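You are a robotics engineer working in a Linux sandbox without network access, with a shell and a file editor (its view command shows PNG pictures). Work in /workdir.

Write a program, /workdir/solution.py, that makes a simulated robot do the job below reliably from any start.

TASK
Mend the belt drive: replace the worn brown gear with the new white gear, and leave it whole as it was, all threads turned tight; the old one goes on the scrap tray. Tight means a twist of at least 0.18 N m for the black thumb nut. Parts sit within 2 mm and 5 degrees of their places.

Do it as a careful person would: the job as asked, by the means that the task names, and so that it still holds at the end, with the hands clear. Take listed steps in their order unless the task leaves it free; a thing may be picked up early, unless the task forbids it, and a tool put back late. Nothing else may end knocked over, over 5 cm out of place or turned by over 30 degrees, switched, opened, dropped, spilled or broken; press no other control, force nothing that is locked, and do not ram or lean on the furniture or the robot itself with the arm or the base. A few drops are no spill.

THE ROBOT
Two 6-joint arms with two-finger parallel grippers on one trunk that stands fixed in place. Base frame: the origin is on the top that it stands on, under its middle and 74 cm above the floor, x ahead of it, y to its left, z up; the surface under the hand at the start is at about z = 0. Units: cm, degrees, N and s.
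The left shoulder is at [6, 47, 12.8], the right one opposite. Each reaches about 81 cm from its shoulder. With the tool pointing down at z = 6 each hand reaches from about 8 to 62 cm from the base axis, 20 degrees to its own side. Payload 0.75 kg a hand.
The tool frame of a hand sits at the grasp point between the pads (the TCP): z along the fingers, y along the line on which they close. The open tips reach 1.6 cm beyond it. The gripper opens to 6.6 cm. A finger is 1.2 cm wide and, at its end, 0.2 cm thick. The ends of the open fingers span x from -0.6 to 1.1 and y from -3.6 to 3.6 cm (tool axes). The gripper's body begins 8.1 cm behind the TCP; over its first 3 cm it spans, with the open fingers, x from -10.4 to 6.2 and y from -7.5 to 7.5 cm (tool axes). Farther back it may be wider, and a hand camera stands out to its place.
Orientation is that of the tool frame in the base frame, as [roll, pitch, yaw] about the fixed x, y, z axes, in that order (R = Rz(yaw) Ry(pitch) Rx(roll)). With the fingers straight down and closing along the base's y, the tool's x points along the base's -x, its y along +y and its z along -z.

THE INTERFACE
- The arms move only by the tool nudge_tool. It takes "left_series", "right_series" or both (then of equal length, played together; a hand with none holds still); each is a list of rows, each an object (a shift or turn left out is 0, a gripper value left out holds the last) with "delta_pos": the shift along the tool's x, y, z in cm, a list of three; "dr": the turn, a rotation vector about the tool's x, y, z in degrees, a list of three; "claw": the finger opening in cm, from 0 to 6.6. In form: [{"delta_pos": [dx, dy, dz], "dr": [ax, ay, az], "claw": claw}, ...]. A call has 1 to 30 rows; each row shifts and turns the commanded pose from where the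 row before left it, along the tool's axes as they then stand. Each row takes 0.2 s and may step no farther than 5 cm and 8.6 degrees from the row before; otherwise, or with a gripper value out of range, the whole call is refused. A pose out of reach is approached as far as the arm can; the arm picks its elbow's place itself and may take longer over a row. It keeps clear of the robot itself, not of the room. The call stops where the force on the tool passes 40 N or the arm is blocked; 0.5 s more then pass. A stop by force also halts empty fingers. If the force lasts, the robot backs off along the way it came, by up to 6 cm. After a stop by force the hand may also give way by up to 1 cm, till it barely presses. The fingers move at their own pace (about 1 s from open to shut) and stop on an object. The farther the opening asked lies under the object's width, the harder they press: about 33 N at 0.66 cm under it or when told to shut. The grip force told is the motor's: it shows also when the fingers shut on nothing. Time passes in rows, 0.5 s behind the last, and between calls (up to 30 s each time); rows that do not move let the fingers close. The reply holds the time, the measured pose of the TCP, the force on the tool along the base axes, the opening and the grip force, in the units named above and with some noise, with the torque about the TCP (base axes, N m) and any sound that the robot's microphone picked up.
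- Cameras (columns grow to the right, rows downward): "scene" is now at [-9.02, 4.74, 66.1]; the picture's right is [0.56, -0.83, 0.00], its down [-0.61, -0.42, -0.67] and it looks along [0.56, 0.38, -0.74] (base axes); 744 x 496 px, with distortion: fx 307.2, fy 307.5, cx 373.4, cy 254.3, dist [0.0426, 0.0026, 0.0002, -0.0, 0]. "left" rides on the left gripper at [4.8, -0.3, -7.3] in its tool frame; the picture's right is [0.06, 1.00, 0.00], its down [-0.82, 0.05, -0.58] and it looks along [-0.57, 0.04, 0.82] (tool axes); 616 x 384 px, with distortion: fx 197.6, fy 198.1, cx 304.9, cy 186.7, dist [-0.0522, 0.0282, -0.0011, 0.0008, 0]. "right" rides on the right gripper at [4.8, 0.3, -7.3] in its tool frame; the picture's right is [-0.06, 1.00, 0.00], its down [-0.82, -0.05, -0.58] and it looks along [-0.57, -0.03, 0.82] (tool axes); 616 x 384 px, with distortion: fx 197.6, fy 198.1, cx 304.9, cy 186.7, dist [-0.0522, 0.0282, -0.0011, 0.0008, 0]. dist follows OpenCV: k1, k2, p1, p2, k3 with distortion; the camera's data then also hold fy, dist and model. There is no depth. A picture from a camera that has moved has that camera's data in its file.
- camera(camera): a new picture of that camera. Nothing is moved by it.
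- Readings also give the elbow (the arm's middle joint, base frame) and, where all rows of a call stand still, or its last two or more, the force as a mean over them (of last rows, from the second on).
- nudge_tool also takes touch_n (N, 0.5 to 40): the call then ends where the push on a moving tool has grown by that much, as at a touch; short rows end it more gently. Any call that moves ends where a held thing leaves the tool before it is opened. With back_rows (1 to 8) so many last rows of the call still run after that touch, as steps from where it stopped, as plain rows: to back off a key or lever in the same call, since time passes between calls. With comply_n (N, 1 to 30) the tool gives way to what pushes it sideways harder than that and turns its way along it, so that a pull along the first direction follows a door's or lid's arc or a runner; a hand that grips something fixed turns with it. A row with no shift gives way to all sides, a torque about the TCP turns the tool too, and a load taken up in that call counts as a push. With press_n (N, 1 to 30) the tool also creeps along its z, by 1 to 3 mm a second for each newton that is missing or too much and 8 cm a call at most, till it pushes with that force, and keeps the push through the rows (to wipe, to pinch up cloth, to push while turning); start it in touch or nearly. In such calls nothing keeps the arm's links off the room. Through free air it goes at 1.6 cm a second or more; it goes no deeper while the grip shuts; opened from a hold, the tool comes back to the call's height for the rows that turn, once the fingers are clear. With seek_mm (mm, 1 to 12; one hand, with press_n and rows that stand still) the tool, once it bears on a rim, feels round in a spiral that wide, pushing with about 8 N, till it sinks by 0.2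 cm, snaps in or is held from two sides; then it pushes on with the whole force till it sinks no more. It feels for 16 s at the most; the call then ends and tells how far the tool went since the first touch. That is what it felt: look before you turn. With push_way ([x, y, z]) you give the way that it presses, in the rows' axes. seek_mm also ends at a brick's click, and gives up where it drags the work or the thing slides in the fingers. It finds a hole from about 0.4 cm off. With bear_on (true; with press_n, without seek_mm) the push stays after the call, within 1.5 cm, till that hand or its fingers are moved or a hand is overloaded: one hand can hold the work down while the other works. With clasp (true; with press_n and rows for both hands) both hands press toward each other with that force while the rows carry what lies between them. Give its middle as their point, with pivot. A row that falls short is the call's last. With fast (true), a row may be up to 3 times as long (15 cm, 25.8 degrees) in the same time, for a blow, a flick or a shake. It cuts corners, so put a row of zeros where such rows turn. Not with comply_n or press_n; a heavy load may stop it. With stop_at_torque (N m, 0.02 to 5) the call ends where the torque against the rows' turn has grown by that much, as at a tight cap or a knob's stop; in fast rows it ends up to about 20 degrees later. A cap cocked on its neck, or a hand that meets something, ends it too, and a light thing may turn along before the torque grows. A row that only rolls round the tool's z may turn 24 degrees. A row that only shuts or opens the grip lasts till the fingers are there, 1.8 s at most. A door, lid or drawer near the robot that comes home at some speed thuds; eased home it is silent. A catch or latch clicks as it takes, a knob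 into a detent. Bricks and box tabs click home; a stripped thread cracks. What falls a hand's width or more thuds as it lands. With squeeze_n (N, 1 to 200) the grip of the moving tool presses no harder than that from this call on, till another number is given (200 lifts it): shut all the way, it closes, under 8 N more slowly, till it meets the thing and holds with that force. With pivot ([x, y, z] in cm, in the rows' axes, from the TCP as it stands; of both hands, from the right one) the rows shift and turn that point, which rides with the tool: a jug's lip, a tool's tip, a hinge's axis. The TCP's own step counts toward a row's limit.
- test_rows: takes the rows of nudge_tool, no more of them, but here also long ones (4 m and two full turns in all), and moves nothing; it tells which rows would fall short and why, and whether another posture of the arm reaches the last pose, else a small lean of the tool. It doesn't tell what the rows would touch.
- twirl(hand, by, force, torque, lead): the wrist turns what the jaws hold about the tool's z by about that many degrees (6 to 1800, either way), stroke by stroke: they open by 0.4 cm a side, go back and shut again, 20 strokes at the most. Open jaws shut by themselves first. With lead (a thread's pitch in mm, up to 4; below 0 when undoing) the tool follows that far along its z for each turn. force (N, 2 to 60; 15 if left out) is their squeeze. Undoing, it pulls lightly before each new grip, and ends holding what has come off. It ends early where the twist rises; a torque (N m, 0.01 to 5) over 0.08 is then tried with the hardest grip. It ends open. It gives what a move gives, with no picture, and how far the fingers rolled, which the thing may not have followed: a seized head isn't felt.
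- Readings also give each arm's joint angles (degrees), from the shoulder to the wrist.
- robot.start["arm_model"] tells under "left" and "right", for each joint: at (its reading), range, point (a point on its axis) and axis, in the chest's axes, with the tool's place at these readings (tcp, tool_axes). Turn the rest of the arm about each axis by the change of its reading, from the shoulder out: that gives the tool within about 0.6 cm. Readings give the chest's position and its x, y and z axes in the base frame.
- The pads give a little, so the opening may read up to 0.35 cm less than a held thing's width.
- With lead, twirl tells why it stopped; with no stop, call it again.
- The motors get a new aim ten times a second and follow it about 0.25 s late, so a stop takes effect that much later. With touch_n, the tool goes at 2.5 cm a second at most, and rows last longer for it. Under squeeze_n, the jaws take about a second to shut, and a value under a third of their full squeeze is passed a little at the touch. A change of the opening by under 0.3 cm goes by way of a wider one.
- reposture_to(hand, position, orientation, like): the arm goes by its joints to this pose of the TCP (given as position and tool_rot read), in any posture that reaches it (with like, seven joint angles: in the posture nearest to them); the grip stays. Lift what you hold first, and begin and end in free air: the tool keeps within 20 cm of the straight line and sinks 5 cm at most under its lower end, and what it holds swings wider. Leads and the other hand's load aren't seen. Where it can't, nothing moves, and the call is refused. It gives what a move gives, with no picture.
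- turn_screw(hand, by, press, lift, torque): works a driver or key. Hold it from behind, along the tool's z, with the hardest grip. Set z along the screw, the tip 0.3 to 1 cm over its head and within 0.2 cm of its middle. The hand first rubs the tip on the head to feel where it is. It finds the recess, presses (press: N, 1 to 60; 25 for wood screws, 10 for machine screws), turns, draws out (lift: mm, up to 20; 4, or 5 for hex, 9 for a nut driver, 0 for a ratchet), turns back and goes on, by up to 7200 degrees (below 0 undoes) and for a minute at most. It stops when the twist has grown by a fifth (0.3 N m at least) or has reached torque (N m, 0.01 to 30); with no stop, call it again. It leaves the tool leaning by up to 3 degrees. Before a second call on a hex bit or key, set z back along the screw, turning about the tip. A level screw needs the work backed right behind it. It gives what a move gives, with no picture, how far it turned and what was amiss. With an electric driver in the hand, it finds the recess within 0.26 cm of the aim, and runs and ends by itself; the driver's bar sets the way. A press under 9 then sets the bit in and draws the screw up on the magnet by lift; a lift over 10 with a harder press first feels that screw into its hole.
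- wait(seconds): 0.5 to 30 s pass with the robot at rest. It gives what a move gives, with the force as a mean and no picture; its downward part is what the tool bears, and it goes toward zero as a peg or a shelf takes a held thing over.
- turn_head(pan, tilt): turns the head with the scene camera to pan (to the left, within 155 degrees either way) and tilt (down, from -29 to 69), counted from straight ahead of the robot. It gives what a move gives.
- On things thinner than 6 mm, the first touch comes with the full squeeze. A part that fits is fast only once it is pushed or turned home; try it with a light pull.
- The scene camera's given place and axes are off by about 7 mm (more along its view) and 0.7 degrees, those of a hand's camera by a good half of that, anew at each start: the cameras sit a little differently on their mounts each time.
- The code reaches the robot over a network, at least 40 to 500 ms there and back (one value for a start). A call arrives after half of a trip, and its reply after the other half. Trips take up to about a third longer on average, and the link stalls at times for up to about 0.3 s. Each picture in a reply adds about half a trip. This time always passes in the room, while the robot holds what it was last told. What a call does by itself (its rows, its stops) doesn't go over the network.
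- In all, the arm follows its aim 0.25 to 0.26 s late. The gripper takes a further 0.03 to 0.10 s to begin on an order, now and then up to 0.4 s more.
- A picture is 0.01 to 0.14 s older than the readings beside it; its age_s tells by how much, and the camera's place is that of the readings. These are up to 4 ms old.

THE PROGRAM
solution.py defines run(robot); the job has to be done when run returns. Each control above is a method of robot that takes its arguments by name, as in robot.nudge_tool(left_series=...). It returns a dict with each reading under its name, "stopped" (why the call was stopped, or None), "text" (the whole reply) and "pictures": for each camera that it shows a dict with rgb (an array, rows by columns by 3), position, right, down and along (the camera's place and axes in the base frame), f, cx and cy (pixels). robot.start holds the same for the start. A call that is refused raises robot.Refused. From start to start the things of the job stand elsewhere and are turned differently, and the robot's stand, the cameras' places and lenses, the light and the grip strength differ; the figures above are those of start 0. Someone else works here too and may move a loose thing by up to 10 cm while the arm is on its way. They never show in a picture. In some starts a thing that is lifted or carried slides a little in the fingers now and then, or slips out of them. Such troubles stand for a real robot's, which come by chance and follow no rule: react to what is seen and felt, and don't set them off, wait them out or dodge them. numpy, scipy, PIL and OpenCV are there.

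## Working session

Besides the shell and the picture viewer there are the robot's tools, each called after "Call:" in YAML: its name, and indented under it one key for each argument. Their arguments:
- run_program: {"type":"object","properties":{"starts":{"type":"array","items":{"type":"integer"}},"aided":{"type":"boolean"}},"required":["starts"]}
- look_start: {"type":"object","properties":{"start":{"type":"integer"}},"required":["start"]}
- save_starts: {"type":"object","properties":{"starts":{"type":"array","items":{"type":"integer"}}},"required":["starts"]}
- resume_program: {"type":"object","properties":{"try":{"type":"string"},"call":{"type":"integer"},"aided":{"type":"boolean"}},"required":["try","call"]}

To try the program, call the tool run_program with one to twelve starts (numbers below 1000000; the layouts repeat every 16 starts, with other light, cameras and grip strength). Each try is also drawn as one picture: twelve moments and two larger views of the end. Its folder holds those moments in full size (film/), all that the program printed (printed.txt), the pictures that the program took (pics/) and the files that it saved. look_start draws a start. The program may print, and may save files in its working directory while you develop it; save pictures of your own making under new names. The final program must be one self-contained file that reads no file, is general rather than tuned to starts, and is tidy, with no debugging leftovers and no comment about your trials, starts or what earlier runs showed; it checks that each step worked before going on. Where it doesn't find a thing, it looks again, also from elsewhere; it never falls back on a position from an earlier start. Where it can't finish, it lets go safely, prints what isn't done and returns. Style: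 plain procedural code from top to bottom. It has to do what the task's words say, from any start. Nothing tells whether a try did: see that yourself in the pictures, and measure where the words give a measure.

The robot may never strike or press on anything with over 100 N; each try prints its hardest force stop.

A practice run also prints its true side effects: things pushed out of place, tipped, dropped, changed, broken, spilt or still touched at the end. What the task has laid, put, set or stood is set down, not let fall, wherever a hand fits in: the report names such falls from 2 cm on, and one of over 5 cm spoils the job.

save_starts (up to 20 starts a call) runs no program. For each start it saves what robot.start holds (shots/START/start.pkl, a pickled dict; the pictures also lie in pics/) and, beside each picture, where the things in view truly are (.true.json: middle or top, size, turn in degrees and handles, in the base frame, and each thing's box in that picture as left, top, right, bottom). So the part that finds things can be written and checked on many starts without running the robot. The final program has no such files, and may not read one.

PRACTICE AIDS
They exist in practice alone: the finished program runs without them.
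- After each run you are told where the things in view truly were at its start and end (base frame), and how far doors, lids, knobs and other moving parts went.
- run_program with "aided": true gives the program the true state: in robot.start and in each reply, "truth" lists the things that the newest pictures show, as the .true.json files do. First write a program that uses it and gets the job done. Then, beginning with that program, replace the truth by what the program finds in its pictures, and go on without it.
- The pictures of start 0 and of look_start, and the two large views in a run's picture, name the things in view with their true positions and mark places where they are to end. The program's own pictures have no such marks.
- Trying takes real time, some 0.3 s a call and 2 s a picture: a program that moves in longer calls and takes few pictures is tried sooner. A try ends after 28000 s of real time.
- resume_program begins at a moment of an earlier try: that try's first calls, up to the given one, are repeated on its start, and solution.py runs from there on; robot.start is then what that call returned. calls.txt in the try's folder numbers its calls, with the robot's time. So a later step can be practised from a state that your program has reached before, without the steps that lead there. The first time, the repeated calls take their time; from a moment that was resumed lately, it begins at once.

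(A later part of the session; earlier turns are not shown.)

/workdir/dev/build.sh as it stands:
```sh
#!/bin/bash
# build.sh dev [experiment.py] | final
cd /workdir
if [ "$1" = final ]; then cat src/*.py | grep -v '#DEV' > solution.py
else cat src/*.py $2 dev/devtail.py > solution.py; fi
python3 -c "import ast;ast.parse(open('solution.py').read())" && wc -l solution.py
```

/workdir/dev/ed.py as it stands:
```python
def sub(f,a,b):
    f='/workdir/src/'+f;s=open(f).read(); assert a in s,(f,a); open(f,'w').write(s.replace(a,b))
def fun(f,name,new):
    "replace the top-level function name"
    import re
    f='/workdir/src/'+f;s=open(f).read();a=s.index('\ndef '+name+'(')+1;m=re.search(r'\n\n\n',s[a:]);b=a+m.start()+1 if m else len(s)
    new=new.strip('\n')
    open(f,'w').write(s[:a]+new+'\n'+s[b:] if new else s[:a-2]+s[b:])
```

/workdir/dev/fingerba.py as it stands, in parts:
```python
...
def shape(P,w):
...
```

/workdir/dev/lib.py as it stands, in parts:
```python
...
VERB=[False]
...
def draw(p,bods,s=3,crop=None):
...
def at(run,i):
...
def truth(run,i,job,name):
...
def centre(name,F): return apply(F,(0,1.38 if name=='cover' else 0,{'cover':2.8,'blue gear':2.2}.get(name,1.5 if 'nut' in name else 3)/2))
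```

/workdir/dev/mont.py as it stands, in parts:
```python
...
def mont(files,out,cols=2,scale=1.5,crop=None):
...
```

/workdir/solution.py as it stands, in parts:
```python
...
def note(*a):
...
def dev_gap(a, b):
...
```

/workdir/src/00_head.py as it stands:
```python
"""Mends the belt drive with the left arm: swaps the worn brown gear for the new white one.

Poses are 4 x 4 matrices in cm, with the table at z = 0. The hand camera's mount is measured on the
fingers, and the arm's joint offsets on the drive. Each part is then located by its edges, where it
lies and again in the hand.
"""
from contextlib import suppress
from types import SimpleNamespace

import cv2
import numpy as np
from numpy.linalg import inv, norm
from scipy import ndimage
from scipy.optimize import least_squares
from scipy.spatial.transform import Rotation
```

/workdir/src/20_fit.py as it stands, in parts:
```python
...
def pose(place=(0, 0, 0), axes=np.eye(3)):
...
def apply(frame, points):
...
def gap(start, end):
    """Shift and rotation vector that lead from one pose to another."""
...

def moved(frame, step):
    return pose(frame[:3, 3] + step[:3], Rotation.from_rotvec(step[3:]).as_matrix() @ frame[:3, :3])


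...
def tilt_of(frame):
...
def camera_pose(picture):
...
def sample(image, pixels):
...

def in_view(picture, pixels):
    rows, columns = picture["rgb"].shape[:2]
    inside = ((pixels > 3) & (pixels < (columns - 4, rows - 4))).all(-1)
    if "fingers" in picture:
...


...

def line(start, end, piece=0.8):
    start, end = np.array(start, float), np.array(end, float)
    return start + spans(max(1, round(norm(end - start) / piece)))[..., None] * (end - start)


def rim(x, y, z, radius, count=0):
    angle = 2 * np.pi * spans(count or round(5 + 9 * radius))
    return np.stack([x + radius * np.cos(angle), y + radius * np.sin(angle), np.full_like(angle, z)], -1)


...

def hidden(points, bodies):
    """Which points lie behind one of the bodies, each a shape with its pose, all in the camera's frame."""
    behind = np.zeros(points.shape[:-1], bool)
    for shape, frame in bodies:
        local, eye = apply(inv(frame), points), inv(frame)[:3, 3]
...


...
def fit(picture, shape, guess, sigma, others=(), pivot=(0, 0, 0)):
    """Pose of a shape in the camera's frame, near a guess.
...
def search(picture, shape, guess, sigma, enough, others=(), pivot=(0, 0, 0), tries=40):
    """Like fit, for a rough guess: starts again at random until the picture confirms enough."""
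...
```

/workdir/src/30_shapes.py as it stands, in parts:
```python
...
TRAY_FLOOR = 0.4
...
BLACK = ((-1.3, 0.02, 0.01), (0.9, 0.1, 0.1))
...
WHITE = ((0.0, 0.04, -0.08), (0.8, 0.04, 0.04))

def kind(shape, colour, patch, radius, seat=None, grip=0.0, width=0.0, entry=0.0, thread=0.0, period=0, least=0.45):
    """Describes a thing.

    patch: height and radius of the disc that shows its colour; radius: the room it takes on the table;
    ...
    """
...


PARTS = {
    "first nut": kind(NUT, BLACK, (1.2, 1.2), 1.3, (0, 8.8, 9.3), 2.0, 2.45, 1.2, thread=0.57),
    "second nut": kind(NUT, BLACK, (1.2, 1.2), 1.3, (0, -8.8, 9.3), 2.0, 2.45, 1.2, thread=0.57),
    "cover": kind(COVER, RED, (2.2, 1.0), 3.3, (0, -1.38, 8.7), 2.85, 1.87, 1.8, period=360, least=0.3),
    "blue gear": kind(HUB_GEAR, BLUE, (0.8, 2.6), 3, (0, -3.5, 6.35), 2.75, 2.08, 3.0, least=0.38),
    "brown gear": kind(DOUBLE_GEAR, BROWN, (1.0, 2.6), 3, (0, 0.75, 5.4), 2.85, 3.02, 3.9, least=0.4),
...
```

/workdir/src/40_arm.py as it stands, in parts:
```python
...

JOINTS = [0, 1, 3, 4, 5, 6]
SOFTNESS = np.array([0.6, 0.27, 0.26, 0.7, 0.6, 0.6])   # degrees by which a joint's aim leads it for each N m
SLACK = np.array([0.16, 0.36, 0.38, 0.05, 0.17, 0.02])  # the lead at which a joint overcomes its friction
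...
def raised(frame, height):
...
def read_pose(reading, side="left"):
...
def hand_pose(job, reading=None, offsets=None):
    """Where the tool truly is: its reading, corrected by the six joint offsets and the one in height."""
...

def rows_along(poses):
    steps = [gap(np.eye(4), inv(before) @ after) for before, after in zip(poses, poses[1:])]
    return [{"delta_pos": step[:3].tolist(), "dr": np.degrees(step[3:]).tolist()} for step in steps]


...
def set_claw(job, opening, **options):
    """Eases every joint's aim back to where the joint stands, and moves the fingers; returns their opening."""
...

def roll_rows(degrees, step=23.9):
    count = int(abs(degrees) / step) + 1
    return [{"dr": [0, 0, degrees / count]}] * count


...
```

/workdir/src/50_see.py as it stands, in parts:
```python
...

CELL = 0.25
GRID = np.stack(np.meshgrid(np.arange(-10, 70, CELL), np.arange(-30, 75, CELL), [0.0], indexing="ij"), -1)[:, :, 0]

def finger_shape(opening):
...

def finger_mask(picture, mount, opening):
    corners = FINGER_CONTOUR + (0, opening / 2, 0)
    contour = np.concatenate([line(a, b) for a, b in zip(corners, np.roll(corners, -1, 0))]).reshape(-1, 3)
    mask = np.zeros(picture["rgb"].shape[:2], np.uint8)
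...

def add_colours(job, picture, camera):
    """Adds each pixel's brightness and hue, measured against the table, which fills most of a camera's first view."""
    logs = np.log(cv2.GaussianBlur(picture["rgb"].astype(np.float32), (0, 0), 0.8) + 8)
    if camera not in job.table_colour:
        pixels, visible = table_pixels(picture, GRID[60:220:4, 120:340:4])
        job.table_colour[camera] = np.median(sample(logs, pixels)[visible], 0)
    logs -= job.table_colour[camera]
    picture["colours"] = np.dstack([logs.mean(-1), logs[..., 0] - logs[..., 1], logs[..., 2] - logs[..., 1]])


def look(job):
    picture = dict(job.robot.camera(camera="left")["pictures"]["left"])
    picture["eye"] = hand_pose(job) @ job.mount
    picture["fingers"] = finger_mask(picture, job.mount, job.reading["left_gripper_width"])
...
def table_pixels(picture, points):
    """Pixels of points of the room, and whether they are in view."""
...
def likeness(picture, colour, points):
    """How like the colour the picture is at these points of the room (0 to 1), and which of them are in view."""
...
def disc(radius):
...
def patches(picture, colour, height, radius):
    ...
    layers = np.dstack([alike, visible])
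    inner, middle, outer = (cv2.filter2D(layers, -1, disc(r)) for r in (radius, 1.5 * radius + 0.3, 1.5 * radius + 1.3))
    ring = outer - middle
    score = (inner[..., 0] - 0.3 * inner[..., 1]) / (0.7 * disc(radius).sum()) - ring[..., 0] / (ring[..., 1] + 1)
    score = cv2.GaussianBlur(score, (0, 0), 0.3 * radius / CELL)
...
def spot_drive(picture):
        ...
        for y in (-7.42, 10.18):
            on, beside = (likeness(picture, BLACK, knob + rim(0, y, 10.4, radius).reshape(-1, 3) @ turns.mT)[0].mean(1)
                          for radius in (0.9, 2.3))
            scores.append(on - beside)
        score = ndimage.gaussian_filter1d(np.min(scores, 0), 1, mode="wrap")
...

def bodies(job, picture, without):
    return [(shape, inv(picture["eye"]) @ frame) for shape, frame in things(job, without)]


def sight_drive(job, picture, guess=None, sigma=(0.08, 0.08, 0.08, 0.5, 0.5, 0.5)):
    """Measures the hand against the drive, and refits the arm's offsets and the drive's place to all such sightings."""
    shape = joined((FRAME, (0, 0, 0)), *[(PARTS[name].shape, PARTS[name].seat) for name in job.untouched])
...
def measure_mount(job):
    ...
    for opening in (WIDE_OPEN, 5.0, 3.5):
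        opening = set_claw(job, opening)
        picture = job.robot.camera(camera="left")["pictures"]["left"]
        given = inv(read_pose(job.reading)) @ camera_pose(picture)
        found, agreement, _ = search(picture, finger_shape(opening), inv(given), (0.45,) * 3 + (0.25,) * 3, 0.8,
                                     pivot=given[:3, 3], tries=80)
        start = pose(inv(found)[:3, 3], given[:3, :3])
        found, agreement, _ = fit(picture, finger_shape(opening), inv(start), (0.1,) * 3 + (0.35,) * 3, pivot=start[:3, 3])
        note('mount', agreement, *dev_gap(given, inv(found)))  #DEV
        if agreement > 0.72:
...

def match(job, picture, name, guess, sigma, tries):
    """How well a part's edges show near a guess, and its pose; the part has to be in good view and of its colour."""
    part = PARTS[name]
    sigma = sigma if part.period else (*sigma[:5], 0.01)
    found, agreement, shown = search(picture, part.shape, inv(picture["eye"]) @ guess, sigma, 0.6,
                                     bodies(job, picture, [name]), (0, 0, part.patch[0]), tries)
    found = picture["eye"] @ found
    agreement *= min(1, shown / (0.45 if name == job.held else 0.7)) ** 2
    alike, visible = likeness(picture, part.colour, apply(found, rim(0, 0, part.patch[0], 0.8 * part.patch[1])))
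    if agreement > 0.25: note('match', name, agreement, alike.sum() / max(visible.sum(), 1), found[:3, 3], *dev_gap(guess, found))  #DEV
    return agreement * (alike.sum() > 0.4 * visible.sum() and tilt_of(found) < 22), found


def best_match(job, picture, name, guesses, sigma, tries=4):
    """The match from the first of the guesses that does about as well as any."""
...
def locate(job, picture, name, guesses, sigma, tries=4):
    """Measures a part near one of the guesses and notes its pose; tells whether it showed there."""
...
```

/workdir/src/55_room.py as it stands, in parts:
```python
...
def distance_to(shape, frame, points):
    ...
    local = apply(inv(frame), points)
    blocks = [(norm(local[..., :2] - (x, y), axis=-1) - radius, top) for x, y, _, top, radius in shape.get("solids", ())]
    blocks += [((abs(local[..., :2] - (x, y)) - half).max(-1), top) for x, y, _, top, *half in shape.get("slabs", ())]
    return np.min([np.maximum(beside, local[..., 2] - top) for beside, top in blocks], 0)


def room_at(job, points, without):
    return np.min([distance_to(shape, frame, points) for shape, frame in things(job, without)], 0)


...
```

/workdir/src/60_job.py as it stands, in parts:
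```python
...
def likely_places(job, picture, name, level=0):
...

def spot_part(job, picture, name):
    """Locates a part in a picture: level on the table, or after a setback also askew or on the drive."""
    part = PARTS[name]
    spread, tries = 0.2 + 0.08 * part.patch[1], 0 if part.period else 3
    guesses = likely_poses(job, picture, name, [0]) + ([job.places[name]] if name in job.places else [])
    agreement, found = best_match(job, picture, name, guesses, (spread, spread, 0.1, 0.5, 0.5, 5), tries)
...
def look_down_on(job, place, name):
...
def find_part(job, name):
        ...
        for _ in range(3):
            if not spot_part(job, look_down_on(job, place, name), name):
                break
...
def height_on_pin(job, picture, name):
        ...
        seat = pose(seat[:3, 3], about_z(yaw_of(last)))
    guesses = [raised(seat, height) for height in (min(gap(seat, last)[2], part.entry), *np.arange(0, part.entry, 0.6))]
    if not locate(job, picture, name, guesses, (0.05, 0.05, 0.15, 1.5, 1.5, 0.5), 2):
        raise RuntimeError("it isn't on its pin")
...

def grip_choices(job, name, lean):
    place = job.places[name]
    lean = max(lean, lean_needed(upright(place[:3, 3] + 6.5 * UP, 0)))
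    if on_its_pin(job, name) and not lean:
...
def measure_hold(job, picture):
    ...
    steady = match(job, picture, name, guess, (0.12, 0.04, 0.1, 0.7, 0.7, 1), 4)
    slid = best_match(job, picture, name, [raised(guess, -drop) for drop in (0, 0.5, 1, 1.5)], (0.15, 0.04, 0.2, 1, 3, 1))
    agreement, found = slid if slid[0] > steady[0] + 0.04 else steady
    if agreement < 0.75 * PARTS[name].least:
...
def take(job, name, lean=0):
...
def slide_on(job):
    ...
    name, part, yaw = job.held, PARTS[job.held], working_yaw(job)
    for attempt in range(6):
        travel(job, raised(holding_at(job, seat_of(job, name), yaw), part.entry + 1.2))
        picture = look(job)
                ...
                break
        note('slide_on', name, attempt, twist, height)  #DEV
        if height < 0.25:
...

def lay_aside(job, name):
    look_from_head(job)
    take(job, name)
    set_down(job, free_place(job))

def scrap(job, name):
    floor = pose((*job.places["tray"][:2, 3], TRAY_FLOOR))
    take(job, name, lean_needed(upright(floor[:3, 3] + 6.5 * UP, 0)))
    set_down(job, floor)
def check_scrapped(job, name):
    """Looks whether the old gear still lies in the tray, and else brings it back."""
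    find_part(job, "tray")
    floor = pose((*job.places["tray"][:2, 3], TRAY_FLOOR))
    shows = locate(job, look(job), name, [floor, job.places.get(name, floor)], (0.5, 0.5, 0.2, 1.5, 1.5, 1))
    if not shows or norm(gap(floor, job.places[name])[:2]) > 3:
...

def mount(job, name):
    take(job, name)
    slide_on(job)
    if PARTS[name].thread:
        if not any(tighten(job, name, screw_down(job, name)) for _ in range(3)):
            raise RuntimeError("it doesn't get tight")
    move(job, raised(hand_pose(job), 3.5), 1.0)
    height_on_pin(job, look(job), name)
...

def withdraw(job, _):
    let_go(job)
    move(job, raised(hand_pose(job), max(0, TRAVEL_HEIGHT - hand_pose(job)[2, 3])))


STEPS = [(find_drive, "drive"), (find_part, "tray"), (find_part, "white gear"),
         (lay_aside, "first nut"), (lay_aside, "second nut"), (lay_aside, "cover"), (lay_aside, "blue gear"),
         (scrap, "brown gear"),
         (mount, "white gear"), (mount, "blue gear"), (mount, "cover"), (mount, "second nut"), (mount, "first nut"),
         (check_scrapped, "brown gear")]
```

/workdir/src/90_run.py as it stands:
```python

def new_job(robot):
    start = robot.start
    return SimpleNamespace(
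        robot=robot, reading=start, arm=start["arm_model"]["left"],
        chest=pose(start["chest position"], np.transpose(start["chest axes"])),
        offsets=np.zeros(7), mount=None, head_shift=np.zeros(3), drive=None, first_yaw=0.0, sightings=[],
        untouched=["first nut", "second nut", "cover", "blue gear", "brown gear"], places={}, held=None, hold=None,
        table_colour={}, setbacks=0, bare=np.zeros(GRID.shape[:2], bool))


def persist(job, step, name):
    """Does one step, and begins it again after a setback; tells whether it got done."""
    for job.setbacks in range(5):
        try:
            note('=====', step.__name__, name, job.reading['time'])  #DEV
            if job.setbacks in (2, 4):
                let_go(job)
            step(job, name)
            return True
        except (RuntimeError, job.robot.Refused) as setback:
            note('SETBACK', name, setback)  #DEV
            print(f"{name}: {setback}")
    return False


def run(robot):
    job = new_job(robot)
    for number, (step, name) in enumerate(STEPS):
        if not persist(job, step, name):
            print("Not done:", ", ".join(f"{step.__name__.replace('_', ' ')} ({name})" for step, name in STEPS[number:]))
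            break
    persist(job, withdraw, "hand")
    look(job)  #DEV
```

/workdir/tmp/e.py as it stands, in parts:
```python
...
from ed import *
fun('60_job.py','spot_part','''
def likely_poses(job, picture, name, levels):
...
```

View /tmp/a.png

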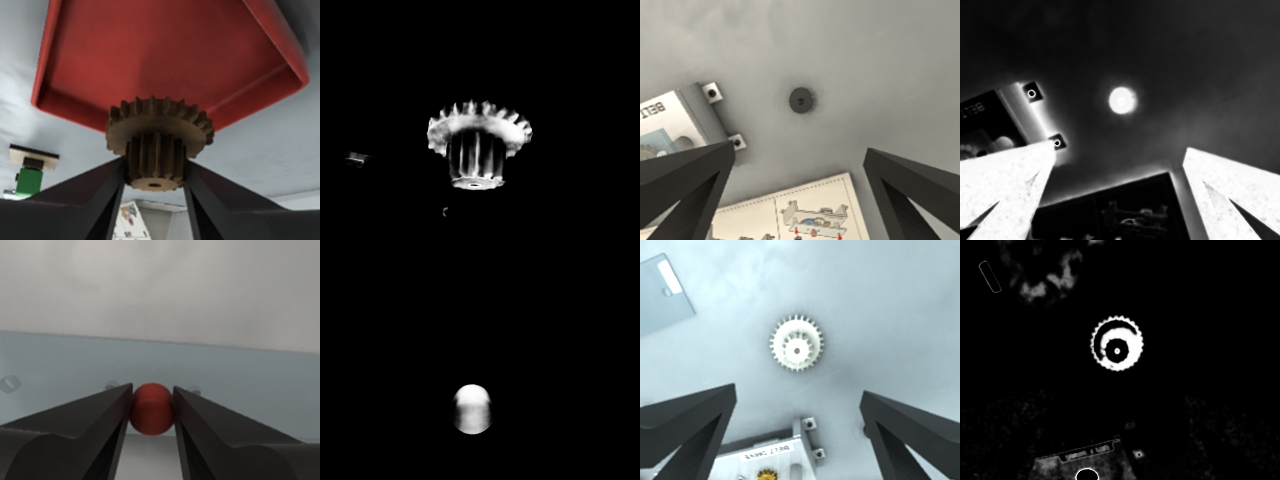

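```bash
cd /workdir && cp -r src tmp/src_015
python3 - <<'E'
import sys; sys.path.insert(0,'dev')
from ed import *
# ---- head
sub('00_head.py','from contextlib import suppress','from collections import namedtuple\nfrom contextlib import suppress')
sub('00_head.py','''lies and again in the hand.
''','''lies and again in the hand. A step that finds something amiss raises RuntimeError and is begun again.
''')
# ---- fit
sub('20_fit.py','''def moved(frame, step):
''','''def moved(frame, step):
    """A pose after a shift and a turn about its own origin."""
''')
sub('20_fit.py','''def in_view(picture, pixels):
''','''def in_view(picture, pixels):
    """Which pixels lie inside the picture and off the fingers."""
''')
sub('20_fit.py','''def line(start, end, piece=0.8):
''','''def line(start, end, piece=0.8):
    """A straight edge, as short pieces of five points each."""
''')
sub('20_fit.py','''def rim(x, y, z, radius, count=0):
''','''def rim(x, y, z, radius, count=0):
    """A level circle, as short pieces of five points each."""
''')
# ---- shapes
s=open('src/30_shapes.py').read()
a=s.index('\n\ndef kind(');b=s.index('PARTS = {')
s=s[:a]+'''
# patch: height and radius of the disc that shows the colour     radius: the room it takes on the table
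# seat: its place on the drive                                   grip: the TCP's height over its foot
# width: between the fingers                                     entry: how far over the seat it meets its pin
# thread: how far over the seat it meets its thread              period: of its looks in yaw, 0 if it is round
# least: the share of its edges that a picture has to confirm
Part = namedtuple("Part", "shape colour patch radius seat grip width entry thread period least",
                  defaults=(None, 0.0, 0.0, 0.0, 0.0, 0, 0.45))
'''+s[b:]
s=s.replace('kind(','Part(')
open('src/30_shapes.py','w').write(s)
# ---- arm
sub('40_arm.py','JOINTS = [0, 1, 3, 4, 5, 6]\n','JOINTS = [0, 1, 3, 4, 5, 6]                             # the six of the seven readings that move\n')
sub('40_arm.py','''def rows_along(poses):
''','''def rows_along(poses):
    """Rows for nudge_tool that lead from each pose to the next."""
''')
sub('40_arm.py','''def roll_rows(degrees, step=23.9):
''','''def roll_rows(degrees, step=23.9):
    """Rows that roll the tool; with the fingers down, a positive angle screws a nut on."""
''')
# ---- see
sub('50_see.py','''CELL = 0.25
''','''# The map of the table: points in square cells of this size.
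CELL = 0.25
''')
sub('50_see.py','''def finger_mask(picture, mount, opening):
''','''def finger_mask(picture, mount, opening):
    """The pixels that the fingers cover."""
''')
fun('50_see.py','add_colours','''
def add_colours(job, picture, camera):
    """Adds each pixel's colour against the table, which fills most of a camera's first view; burnt-out is white."""
    rgb = cv2.GaussianBlur(picture["rgb"].astype(np.float32), (0, 0), 0.8)
    logs = np.log(rgb + 8)
    if camera not in job.table_colour:
        pixels, visible = table_pixels(picture, GRID[60:220:4, 120:340:4])
        job.table_colour[camera] = np.median(sample(logs, pixels)[visible], 0)
    logs -= job.table_colour[camera]
    picture["colours"] = np.dstack([logs.mean(-1), logs[..., 0] - logs[..., 1], logs[..., 2] - logs[..., 1]])
    picture["colours"][rgb.min(-1) > 240] = WHITE[0]
''')
sub('50_see.py','''def look(job):
''','''def look(job):
    """A picture from the hand camera, with the camera's true pose as its eye."""
''')
sub('50_see.py','''    inner, middle, outer = (cv2.filter2D(layers, -1, disc(r)) for r in (radius, 1.5 * radius + 0.3, 1.5 * radius + 1.3))
    ring = outer - middle
''','''    inner = cv2.filter2D(layers, -1, disc(radius))
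    ring = cv2.filter2D(layers, -1, disc(1.5 * radius + 1.3)) - cv2.filter2D(layers, -1, disc(1.5 * radius + 0.3))
''')
sub('50_see.py','''            on, beside = (likeness(picture, BLACK, knob + rim(0, y, 10.4, radius).reshape(-1, 3) @ turns.mT)[0].mean(1)
                          for radius in (0.9, 2.3))
''','''            rings = (knob + rim(0, y, 10.4, radius).reshape(-1, 3) @ turns.swapaxes(1, 2) for radius in (0.9, 2.3))
            on, beside = (likeness(picture, BLACK, ring)[0].mean(1) for ring in rings)
''')
sub('50_see.py','''def bodies(job, picture, without):
''','''def bodies(job, picture, without):
    """The same in a camera's frame."""
''')
sub('50_see.py','''    """Measures the hand against the drive, and refits the arm's offsets and the drive's place to all such sightings."""''',
'''    """Measures the hand against the drive, and refits the arm's offsets and the drive's place to such sightings."""''')
sub('50_see.py','''        opening = set_claw(job, opening)
        picture = job.robot.camera(camera="left")["pictures"]["left"]
        given = inv(read_pose(job.reading)) @ camera_pose(picture)
        found, agreement, _ = search(picture, finger_shape(opening), inv(given), (0.45,) * 3 + (0.25,) * 3, 0.8,
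                                     pivot=given[:3, 3], tries=80)
        start = pose(inv(found)[:3, 3], given[:3, :3])
        found, agreement, _ = fit(picture, finger_shape(opening), inv(start), (0.1,) * 3 + (0.35,) * 3, pivot=start[:3, 3])
''','''        fingers = finger_shape(set_claw(job, opening))
        picture = job.robot.camera(camera="left")["pictures"]["left"]
        given = inv(read_pose(job.reading)) @ camera_pose(picture)
        found = search(picture, fingers, inv(given), (0.45,) * 3 + (0.25,) * 3, 0.8, pivot=given[:3, 3], tries=80)[0]
        start = pose(inv(found)[:3, 3], given[:3, :3])
        found, agreement, _ = fit(picture, fingers, inv(start), (0.1,) * 3 + (0.35,) * 3, pivot=start[:3, 3])
''')
fun('50_see.py','match','''
def match(job, picture, name, guess, sigma, tries):
    """How well a part's edges show near a guess, and its pose; the part has to be in good view and of its colour."""
    part = PARTS[name]
    sigma = sigma if part.period else (*sigma[:5], 0.01)
    found, agreement, shown = search(picture, part.shape, inv(picture["eye"]) @ guess, sigma, 0.6,
                                     bodies(job, picture, [name]), (0, 0, part.patch[0]), tries)
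    found = picture["eye"] @ found
    least_shown, least_coloured = (0.45, 0.25) if name == job.held else (0.7, 0.4)
    agreement *= min(1, shown / least_shown) ** 2
    alike, visible = likeness(picture, part.colour, apply(found, rim(0, 0, part.patch[0], 0.8 * part.patch[1])))
    if agreement > 0.25: note('match', name, agreement, alike.sum() / max(visible.sum(), 1), found[:3, 3], *dev_gap(guess, found))  #DEV
    return agreement * (alike.sum() > least_coloured * visible.sum() and tilt_of(found) < 22), found
''')
# ---- room
sub('55_room.py','''    blocks = [(norm(local[..., :2] - (x, y), axis=-1) - radius, top) for x, y, _, top, radius in shape.get("solids", ())]
    blocks += [((abs(local[..., :2] - (x, y)) - half).max(-1), top) for x, y, _, top, *half in shape.get("slabs", ())]
''','''    flat = local[..., :2]
    blocks = [(norm(flat - (x, y), axis=-1) - radius, top) for x, y, _, top, radius in shape.get("solids", ())]
    blocks += [((abs(flat - (x, y)) - half).max(-1), top) for x, y, _, top, *half in shape.get("slabs", ())]
''')
sub('55_room.py','''def room_at(job, points, without):
''','''def room_at(job, points, without):
    """How far points are from the nearest thing of the job."""
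''')
# ---- job
sub('60_job.py','''def spot_part(job, picture, name):
    """Locates a part in a picture: level on the table, or after a setback also askew or on the drive."""''',
'''def spot_part(job, picture, name, place):
    """Locates a part in a picture of a place: level on the table, or after a setback also askew or on the drive."""''')
sub('60_job.py','''([job.places[name]] if name in job.places else [])''','''[job.places.get(name, pose(place))]''')
sub('60_job.py','spot_part(job, look_down_on(job, place, name), name)','spot_part(job, look_down_on(job, place, name), name, place)')
sub('60_job.py','''    guesses = [raised(seat, height) for height in (min(gap(seat, last)[2], part.entry), *np.arange(0, part.entry, 0.6))]
    if not locate(job, picture, name, guesses, (0.05''','''    heights = min(gap(seat, last)[2], part.entry), *np.arange(0, part.entry, 0.6)
    if not locate(job, picture, name, [raised(seat, height) for height in heights], (0.05''')
sub('60_job.py','''def grip_choices(job, name, lean):
''','''def grip_choices(job, name, lean):
    """The tool poses in which a part may be gripped where it lies."""
''')
sub('60_job.py','''    slid = best_match(job, picture, name, [raised(guess, -drop) for drop in (0, 0.5, 1, 1.5)], (0.15, 0.04, 0.2, 1, 3, 1))
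''','''    lower = [raised(guess, -drop) for drop in (0, 0.5, 1, 1.5)]
    slid = best_match(job, picture, name, lower, (0.15, 0.04, 0.2, 1, 3, 1))
''')
sub('60_job.py','''def lay_aside(job, name):
''','''def lay_aside(job, name):
    """Takes a part off the drive and sets it down on a free place."""
''')
sub('60_job.py','''def scrap(job, name):
    floor = pose((*job.places["tray"][:2, 3], TRAY_FLOOR))
''','''def tray_floor(job):
    return pose((*job.places["tray"][:2, 3], TRAY_FLOOR))


def scrap(job, name):
    """Takes the old gear and sets it down in the middle of the tray."""
    floor = tray_floor(job)
''')
sub('60_job.py','''    find_part(job, "tray")
    floor = pose((*job.places["tray"][:2, 3], TRAY_FLOOR))
''','''    find_part(job, "tray")
    floor = tray_floor(job)
''')
sub('60_job.py','''def mount(job, name):
    take(job, name)
    slide_on(job)
    if PARTS[name].thread:
        if not any(tighten(job, name, screw_down(job, name)) for _ in range(3)):
            raise RuntimeError("it doesn't get tight")
''','''def put_on(job, name):
    """Puts a part on the drive, turns it tight if it has a thread, and checks that it sits on its seat."""
    take(job, name)
    slide_on(job)
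    if PARTS[name].thread and not any(tighten(job, name, screw_down(job, name)) for _ in range(3)):
        raise RuntimeError("it doesn't get tight")
''')
sub('60_job.py','''def withdraw(job, _):
''','''def withdraw(job, _):
    """Lifts the empty hand clear of everything."""
''')
s=open('src/60_job.py').read()
s=s[:s.index('STEPS = [')]+'''STEPS = [(find_drive, "drive"), (find_part, "tray"), (find_part, "white gear"),
         (lay_aside, "first nut"), (lay_aside, "second nut"), (lay_aside, "cover"), (lay_aside, "blue gear"),
         (scrap, "brown gear"), (put_on, "white gear"), (put_on, "blue gear"), (put_on, "cover"),
         (put_on, "second nut"), (put_on, "first nut"), (check_scrapped, "brown gear")]
'''
open('src/60_job.py','w').write(s)
open('src/90_run.py','w').write('''

def new_job(robot):
    """All that the program learns as it goes."""
    start = robot.start
    return SimpleNamespace(
        robot=robot, reading=start, arm=start["arm_model"]["left"],
        chest=pose(start["chest position"], np.transpose(start["chest axes"])),
        offsets=np.zeros(7), sightings=[],                  # the arm's errors, and what they are fitted to
        mount=None, head_shift=np.zeros(3),                 # the hand camera's pose on the tool, the head's error
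        drive=None, first_yaw=0.0, places={},               # where the drive and the parts were last seen
        untouched=["first nut", "second nut", "cover", "blue gear", "brown gear"],
        held=None, hold=None,                               # the part in the hand, and its pose in the tool's frame
        table_colour={}, bare=np.zeros(GRID.shape[:2], bool),
        setbacks=0)                                         # how often the present step has gone wrong


def persist(job, step, name):
    """Does one step, and begins it again after a setback; tells whether it got done."""
    for setbacks in range(5):
        job.setbacks = setbacks
        try:
            note('=====', step.__name__, name, job.reading['time'])  #DEV
            if setbacks in (2, 4):
                let_go(job)
            step(job, name)
            return True
        except (RuntimeError, job.robot.Refused) as setback:
            note('SETBACK', name, setback)  #DEV
            print(f"{name}: {setback}")
    return False


def run(robot):
    job = new_job(robot)
    to_do = list(STEPS)
    while to_do and persist(job, *to_do[0]):
        to_do.pop(0)
    if not persist(job, withdraw, "hand"):
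        to_do.append((withdraw, "hand"))
    if to_do:
        print("Not done:", ", ".join(f"{step.__name__.replace('_', ' ')} ({name})" for step, name in to_do))
    else:
        print("The belt drive is mended.")
    look(job)  #DEV
''')
E
dev/build.sh final; awk 'length>120{print FILENAME": "FNR": "length}' solution.py; python3 -m pyflakes solution.py 2>&1 | head; python3 -m pycodestyle --max-line-length=120 solution.py 2>&1 | head; grep -n -E '\b(note|keep|st|dev_[a-z]+)\(' solution.py
```

```text
1180 solution.py
solution.py: 868: 122
python3.13: No module named pyflakes
python3.13: No module named pycodestyle
```

```bash
cd /workdir && cat > tmp/w.py <<'E'
import sys; sys.path.insert(0,'dev')
from lib import *
import os,re
for d in sorted(glob.glob('runs/015_*')+glob.glob('runs/014_*')+glob.glob('runs/012_*')):
    r=os.path.basename(d)
    idx=[int(l.split()[0]) for l in open(d+'/say.txt') if 'SPOT white gear' in l or ('match white gear' in l)][:1]
    job,p=at(r,idx[0]); job.bare[:]=True; job.setbacks=0
    hp=hand_pose(job); place=hp[:3,3]-hp[:3,2]*hp[2,3]/hp[2,2]
    n=len([q for q in likely_places(job,p,'white gear') if norm(q-place)<3])
    ok=spot_part(job,p,'white gear',place)
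    t,_=truth(r,idx[0],job,'white gear')
    print(r,idx[0],n,ok, (centre('white gear',job.places['white gear'])-t) if ok and t is not None else '')
E
python3 tmp/w.py
```

```text
012_start17 28 1 True [0.02 0.01 0.08]
012_start18 28 1 True [ 0.03 -0.18  0.05]
012_start19 29 1 True [-0.13  0.05  0.03]
012_start20 28 1 True [-0.01 -0.01  0.05]
012_start21 29 1 False 
012_start22 29 1 True [-0.09 -0.13  0.05]
012_start23 28 1 True [0.03 0.05 0.05]
012_start24 27 1 True [ 0.03 -0.05  0.03]
012_start25 29 1 True [ 0.04  0.22 -0.04]
012_start26 31 1 True [ 0.01 -0.09  0.02]
012_start28 28 1 True [-0.05  0.02  0.14]
012_start30 27 1 True [-0.09 -0.06  0.03]
014_start32 28 1 False 
014_start40 27 1 True [ 0.04 -0.2   0.03]
014_start42 27 1 True [ 0.11 -0.09  0.06]
014_start43 30 1 False 
014_start44 30 1 True [-0.03 -0.08  0.04]
014_start45 28 1 False 
014_start46 29 1 True [-0.13  0.01  0.01]
014_start47 29 1 True [ 0.1  -0.28  0.05]
015_start48 30 1 False 
015_start49 28 1 True [-0.   -0.06  0.19]
015_start51 29 1 True [-0.03  0.02  0.  ]
015_start53 32 1 False 
015_start54 28 1 True [-0.17 -0.06  0.  ]
015_start56 28 1 True [0.06 0.08 0.02]
015_start57 28 1 True [0.07 0.2  0.02]
015_start59 29 1 False 
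015_start60 27 1 True [-0.   -0.09  0.05]
015_start61 28 1 False 
015_start62 27 1 True [-0.11  0.03  0.06]
015_start63 28 1 True [ 0.1  -0.28  0.03]
```

```bash
cd /workdir && python3 - <<'E'
import sys; sys.path.insert(0,'dev')
from lib import *
import subprocess
VERB[0]=True
ims=[]
for r,i in (('015_start48',30),('015_start53',32),('015_start59',29),('015_start61',28)):
    print(subprocess.getoutput(f"grep -E '^{i} ' runs/{r}/say.txt | grep -v settle | cut -c1-140"))
    job,p=at(r,i); job.bare[:]=True; job.setbacks=0
    hp=hand_pose(job); place=hp[:3,3]-hp[:3,2]*hp[2,3]/hp[2,2]
    print(place, likely_places(job,p,'white gear')[:,:2].tolist(), job.untouched, job.held)
    print(spot_part(job,p,'white gear',place))
    ims.append(draw(p,[],1))
mont(ims,'/tmp/a.png',2,1)
E
```

```text
30 match white gear 0.29 0.83 [50.34  8.59  0.02] [ 0.59 -0.16  0.02] [ 0.1  0.  -0. ]
30 match white gear 0.26 0.89 [56.    5.28  0.01] [-0.75  0.03  0.01] [-0.  0.  0.]
30 SPOT white gear 0.29
[50.09  9.42  0.  ] [[49.75, 8.75], [49.25, 14.25], [56.75, 5.25]] ['first nut', 'second nut', 'cover', 'blue gear', 'brown gear'] None
match white gear 0.29 0.83 [50.34  8.59  0.02] [ 0.59 -0.16  0.02] [ 0.1  0.  -0. ]
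match white gear 0.26 0.89 [56.    5.28  0.01] [-0.75  0.03  0.01] [-0.  0.  0.]
match white gear 0.28 0.82 [50.34  8.74  0.05] [ 0.24 -0.69  0.05] [0.1 0.1 0. ]
SPOT white gear 0.29
False
32 match white gear 0.3 0.76 [47.5   0.62  0.05] [ 0.75 -0.13  0.05] [-0.1  0.1  0. ]
32 SPOT white gear 0.3
[47.73  1.83  0.  ] [[46.75, 0.75], [47.0, 6.25], [53.0, -3.5], [55.25, 7.25]] ['first nut', 'second nut', 'cover', 'blue gear', 'brown gear'] None
match white gear 0.3 0.76 [47.5   0.62  0.05] [ 0.75 -0.13  0.05] [-0.1  0.1  0. ]
match white gear 0.28 0.67 [47.87  2.02  0.09] [0.14 0.2  0.09] [-0.6  0.5  0. ]
SPOT white gear 0.3
False
29 match white gear 0.26 0.96 [58.65 -4.75  0.07] [-0.35 -0.75  0.07] [ 0.1 -0.  -0. ]
29 SPOT white gear 0.26
[58.99  3.63  0.  ] [[59.0, -4.0], [58.75, 1.5], [61.25, 17.75]] ['first nut', 'second nut', 'cover', 'blue gear', 'brown gear'] None
match white gear 0.26 0.96 [58.65 -4.75  0.07] [-0.35 -0.75  0.07] [ 0.1 -0.  -0. ]
SPOT white gear 0.26
False
28 match white gear 0.36 0.97 [54.77  3.89  0.04] [ 0.27 -0.86  0.04] [0.2 0.1 0. ]
28 match white gear 0.3 0.92 [54.45 10.6   0.07] [0.2  0.6  0.07] [-0.6  0.6  0. ]
28 match white gear 0.25 0.91 [60.94  0.68 -0.  ] [-1.31  0.43 -0.  ] [-0.2  0.   0. ]
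28 SPOT white gear 0.36
[54.55  6.93  0.  ] [[54.5, 4.75], [54.25, 10.0], [62.25, 0.25], [63.0, 11.5], [64.25, 25.0]] ['first nut', 'second nut', 'cover', 'blue gear', 'brown gear'] None
match white gear 0.36 0.97 [54.77  3.89  0.04] [ 0.27 -0.86  0.04] [0.2 0.1 0. ]
match white gear 0.3 0.92 [54.45 10.6   0.07] [0.2  0.6  0.07] [-0.6  0.6  0. ]
match white gear 0.25 0.91 [60.94  0.68 -0.  ] [-1.31  0.43 -0.  ] [-0.2  0.   0. ]
SPOT white gear 0.36
False
```

```bash
cd /workdir && sed -n 868p solution.py; python3 - <<'E'
import sys; sys.path.insert(0,'dev')
from ed import *
sub('60_job.py','''    if not locate(job, picture, name, [raised(seat, height) for height in heights], (0.05''','''    guesses = [raised(seat, height) for height in heights]
    if not locate(job, picture, name, guesses, (0.05''')
sub('00_head.py','import Rotation\n','import Rotation\n\n')
E
dev/build.sh final; awk 'length>120{print FILENAME": "FNR": "length}' solution.py
cat > dev/lint.py <<'E'
import ast,builtins,re
s=open('/workdir/solution.py').read();t=ast.parse(s)
loads={n.id for n in ast.walk(t) if isinstance(n,ast.Name) and isinstance(n.ctx,ast.Load)}
top=set()
for n in t.body:
    if isinstance(n,ast.FunctionDef): top.add(n.name)
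    elif isinstance(n,ast.Assign): top|={x.id for x in ast.walk(n.targets[0]) if isinstance(x,ast.Name)}
    elif isinstance(n,(ast.Import,ast.ImportFrom)): top|={a.asname or a.name for a in n.names}
print('unused top',top-loads)
for f in t.body:
    if isinstance(f,ast.FunctionDef):
        st={n.id for n in ast.walk(f) if isinstance(n,ast.Name) and isinstance(n.ctx,ast.Store)}|{a.arg for a in ast.walk(f) if isinstance(a,ast.arg)}|{g.name for g in ast.walk(f) if isinstance(g,ast.FunctionDef) and g is not f}
        ld={n.id for n in ast.walk(f) if isinstance(n,ast.Name) and isinstance(n.ctx,ast.Load)}
        for tag,x in (('unused',st-ld-{'_'}),('undefined',ld-st-top-set(dir(builtins))),('shadows',st&top)):
            if x: print(f.name,tag,x)
print('blank runs',len(re.findall(r'\n{4,}',s)),'trailing',len(re.findall(r' +\n',s)), 'truth' in s, 'open(' in s)
E
python3 dev/lint.py; sed -n 1,24p solution.py; grep -n '#' solution.py | cut -c1-150
```

```text
    if not locate(job, picture, name, [raised(seat, height) for height in heights], (0.05, 0.05, 0.15, 1.5, 1.5, 0.5), 2):
1182 solution.py
unused top {'run'}
hidden shadows {'bodies'}
slide_on unused {'attempt'}
persist undefined {'setback'}
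blank runs 0 trailing 0 False False
"""Mends the belt drive with the left arm: swaps the worn brown gear for the new white one.

Poses are 4 x 4 matrices in cm, with the table at z = 0. The hand camera's mount is measured on the
fingers, and the arm's joint offsets on the drive. Each part is then located by its edges, where it
lies and again in the hand. A step that finds something amiss raises RuntimeError and is begun again.
"""
from collections import namedtuple
from contextlib import suppress
from types import SimpleNamespace

import cv2
import numpy as np
from numpy.linalg import inv, norm
from scipy import ndimage
from scipy.optimize import least_squares
from scipy.spatial.transform import Rotation


# ---------------------------------------------------------------- poses and pictures

def pose(place=(0, 0, 0), axes=np.eye(3)):
    frame = np.eye(4)
    frame[:3, :3], frame[:3, 3] = axes, place
    return frame
19:# ---------------------------------------------------------------- poses and pictures
89:# ---------------------------------------------------------------- fitting a shape's edges to a picture
235:# ---------------------------------------------------------------- the things of the job
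236:# A shape lists its edges, and as (x, y, foot, top, size) its visible cylinders (flanks) and boxes (slabs)
237:# and the cylinders (solids) and plates (sheets) that hide what is behind them.
263:# Colours as (log brightness, log red over green, log blue over green) against the table's, with their spreads.
270:# patch: height and radius of the disc that shows the colour     radius: the room it takes on the table
271:# seat: its place on the drive                                   grip: the TCP's height over its foot
272:# width: between the fingers                                     entry: how far over the seat it meets its pin
273:# thread: how far over the seat it meets its thread              period: of its looks in yaw, 0 if it is round
274:# least: the share of its edges that a picture has to confirm
287:# Corners on one finger (tool axes, y counted from its pad), and which of them are joined by straight edges.
292:# Points on the outside of the half open hand: its fingers, their rail, and the two cameras.
299:# ---------------------------------------------------------------- moving the arm
301:JOINTS = [0, 1, 3, 4, 5, 6]                             # the six of the seven readings that move
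302:SOFTNESS = np.array([0.6, 0.27, 0.26, 0.7, 0.6, 0.6])   # degrees by which a joint's aim leads it for each N m
303:SLACK = np.array([0.16, 0.36, 0.38, 0.05, 0.17, 0.02])  # the lead at which a joint overcomes its friction
483:# ---------------------------------------------------------------- looking
485:# The map of the table: points in square cells of this size.
713:# ---------------------------------------------------------------- finding room
782:# ---------------------------------------------------------------- finding and taking a part
988:# ---------------------------------------------------------------- putting a part down or on
1090:# ---------------------------------------------------------------- the steps of the job
1149:        offsets=np.zeros(7), sightings=[],                  # the arm's errors, and what they are fitted to
1150:        mount=None, head_shift=np.zeros(3),                 # the hand camera's pose on the tool, the head's error
1151:        drive=None, first_yaw=0.0, places={},               # where the drive and the parts were last seen
1153:        held=None, hold=None,                               # the part in the hand, and its pose in the tool's frame
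1155:        setbacks=0)                                         # how often the present step has gone wrong
```

```bash
cd /workdir && python3 - <<'E'
import sys; sys.path.insert(0,'dev')
from ed import *
sub('60_job.py','''    for attempt in range(6):
        travel''','''    for _ in range(6):
        travel''')
sub('60_job.py',"note('slide_on', name, attempt,","note('slide_on', name, _,")
sub('20_fit.py','''def hidden(points, bodies):
    """Which points lie behind one of the bodies,''','''def hidden(points, screens):
    """Which points lie behind one of the screens,''')
sub('20_fit.py','for shape, frame in bodies:','for shape, frame in screens:')
E
dev/build.sh final && python3 dev/lint.py && python3 -c "import solution"
```

```text
1182 solution.py
unused top {'run'}
persist undefined {'setback'}
blank runs 0 trailing 0 False False
```

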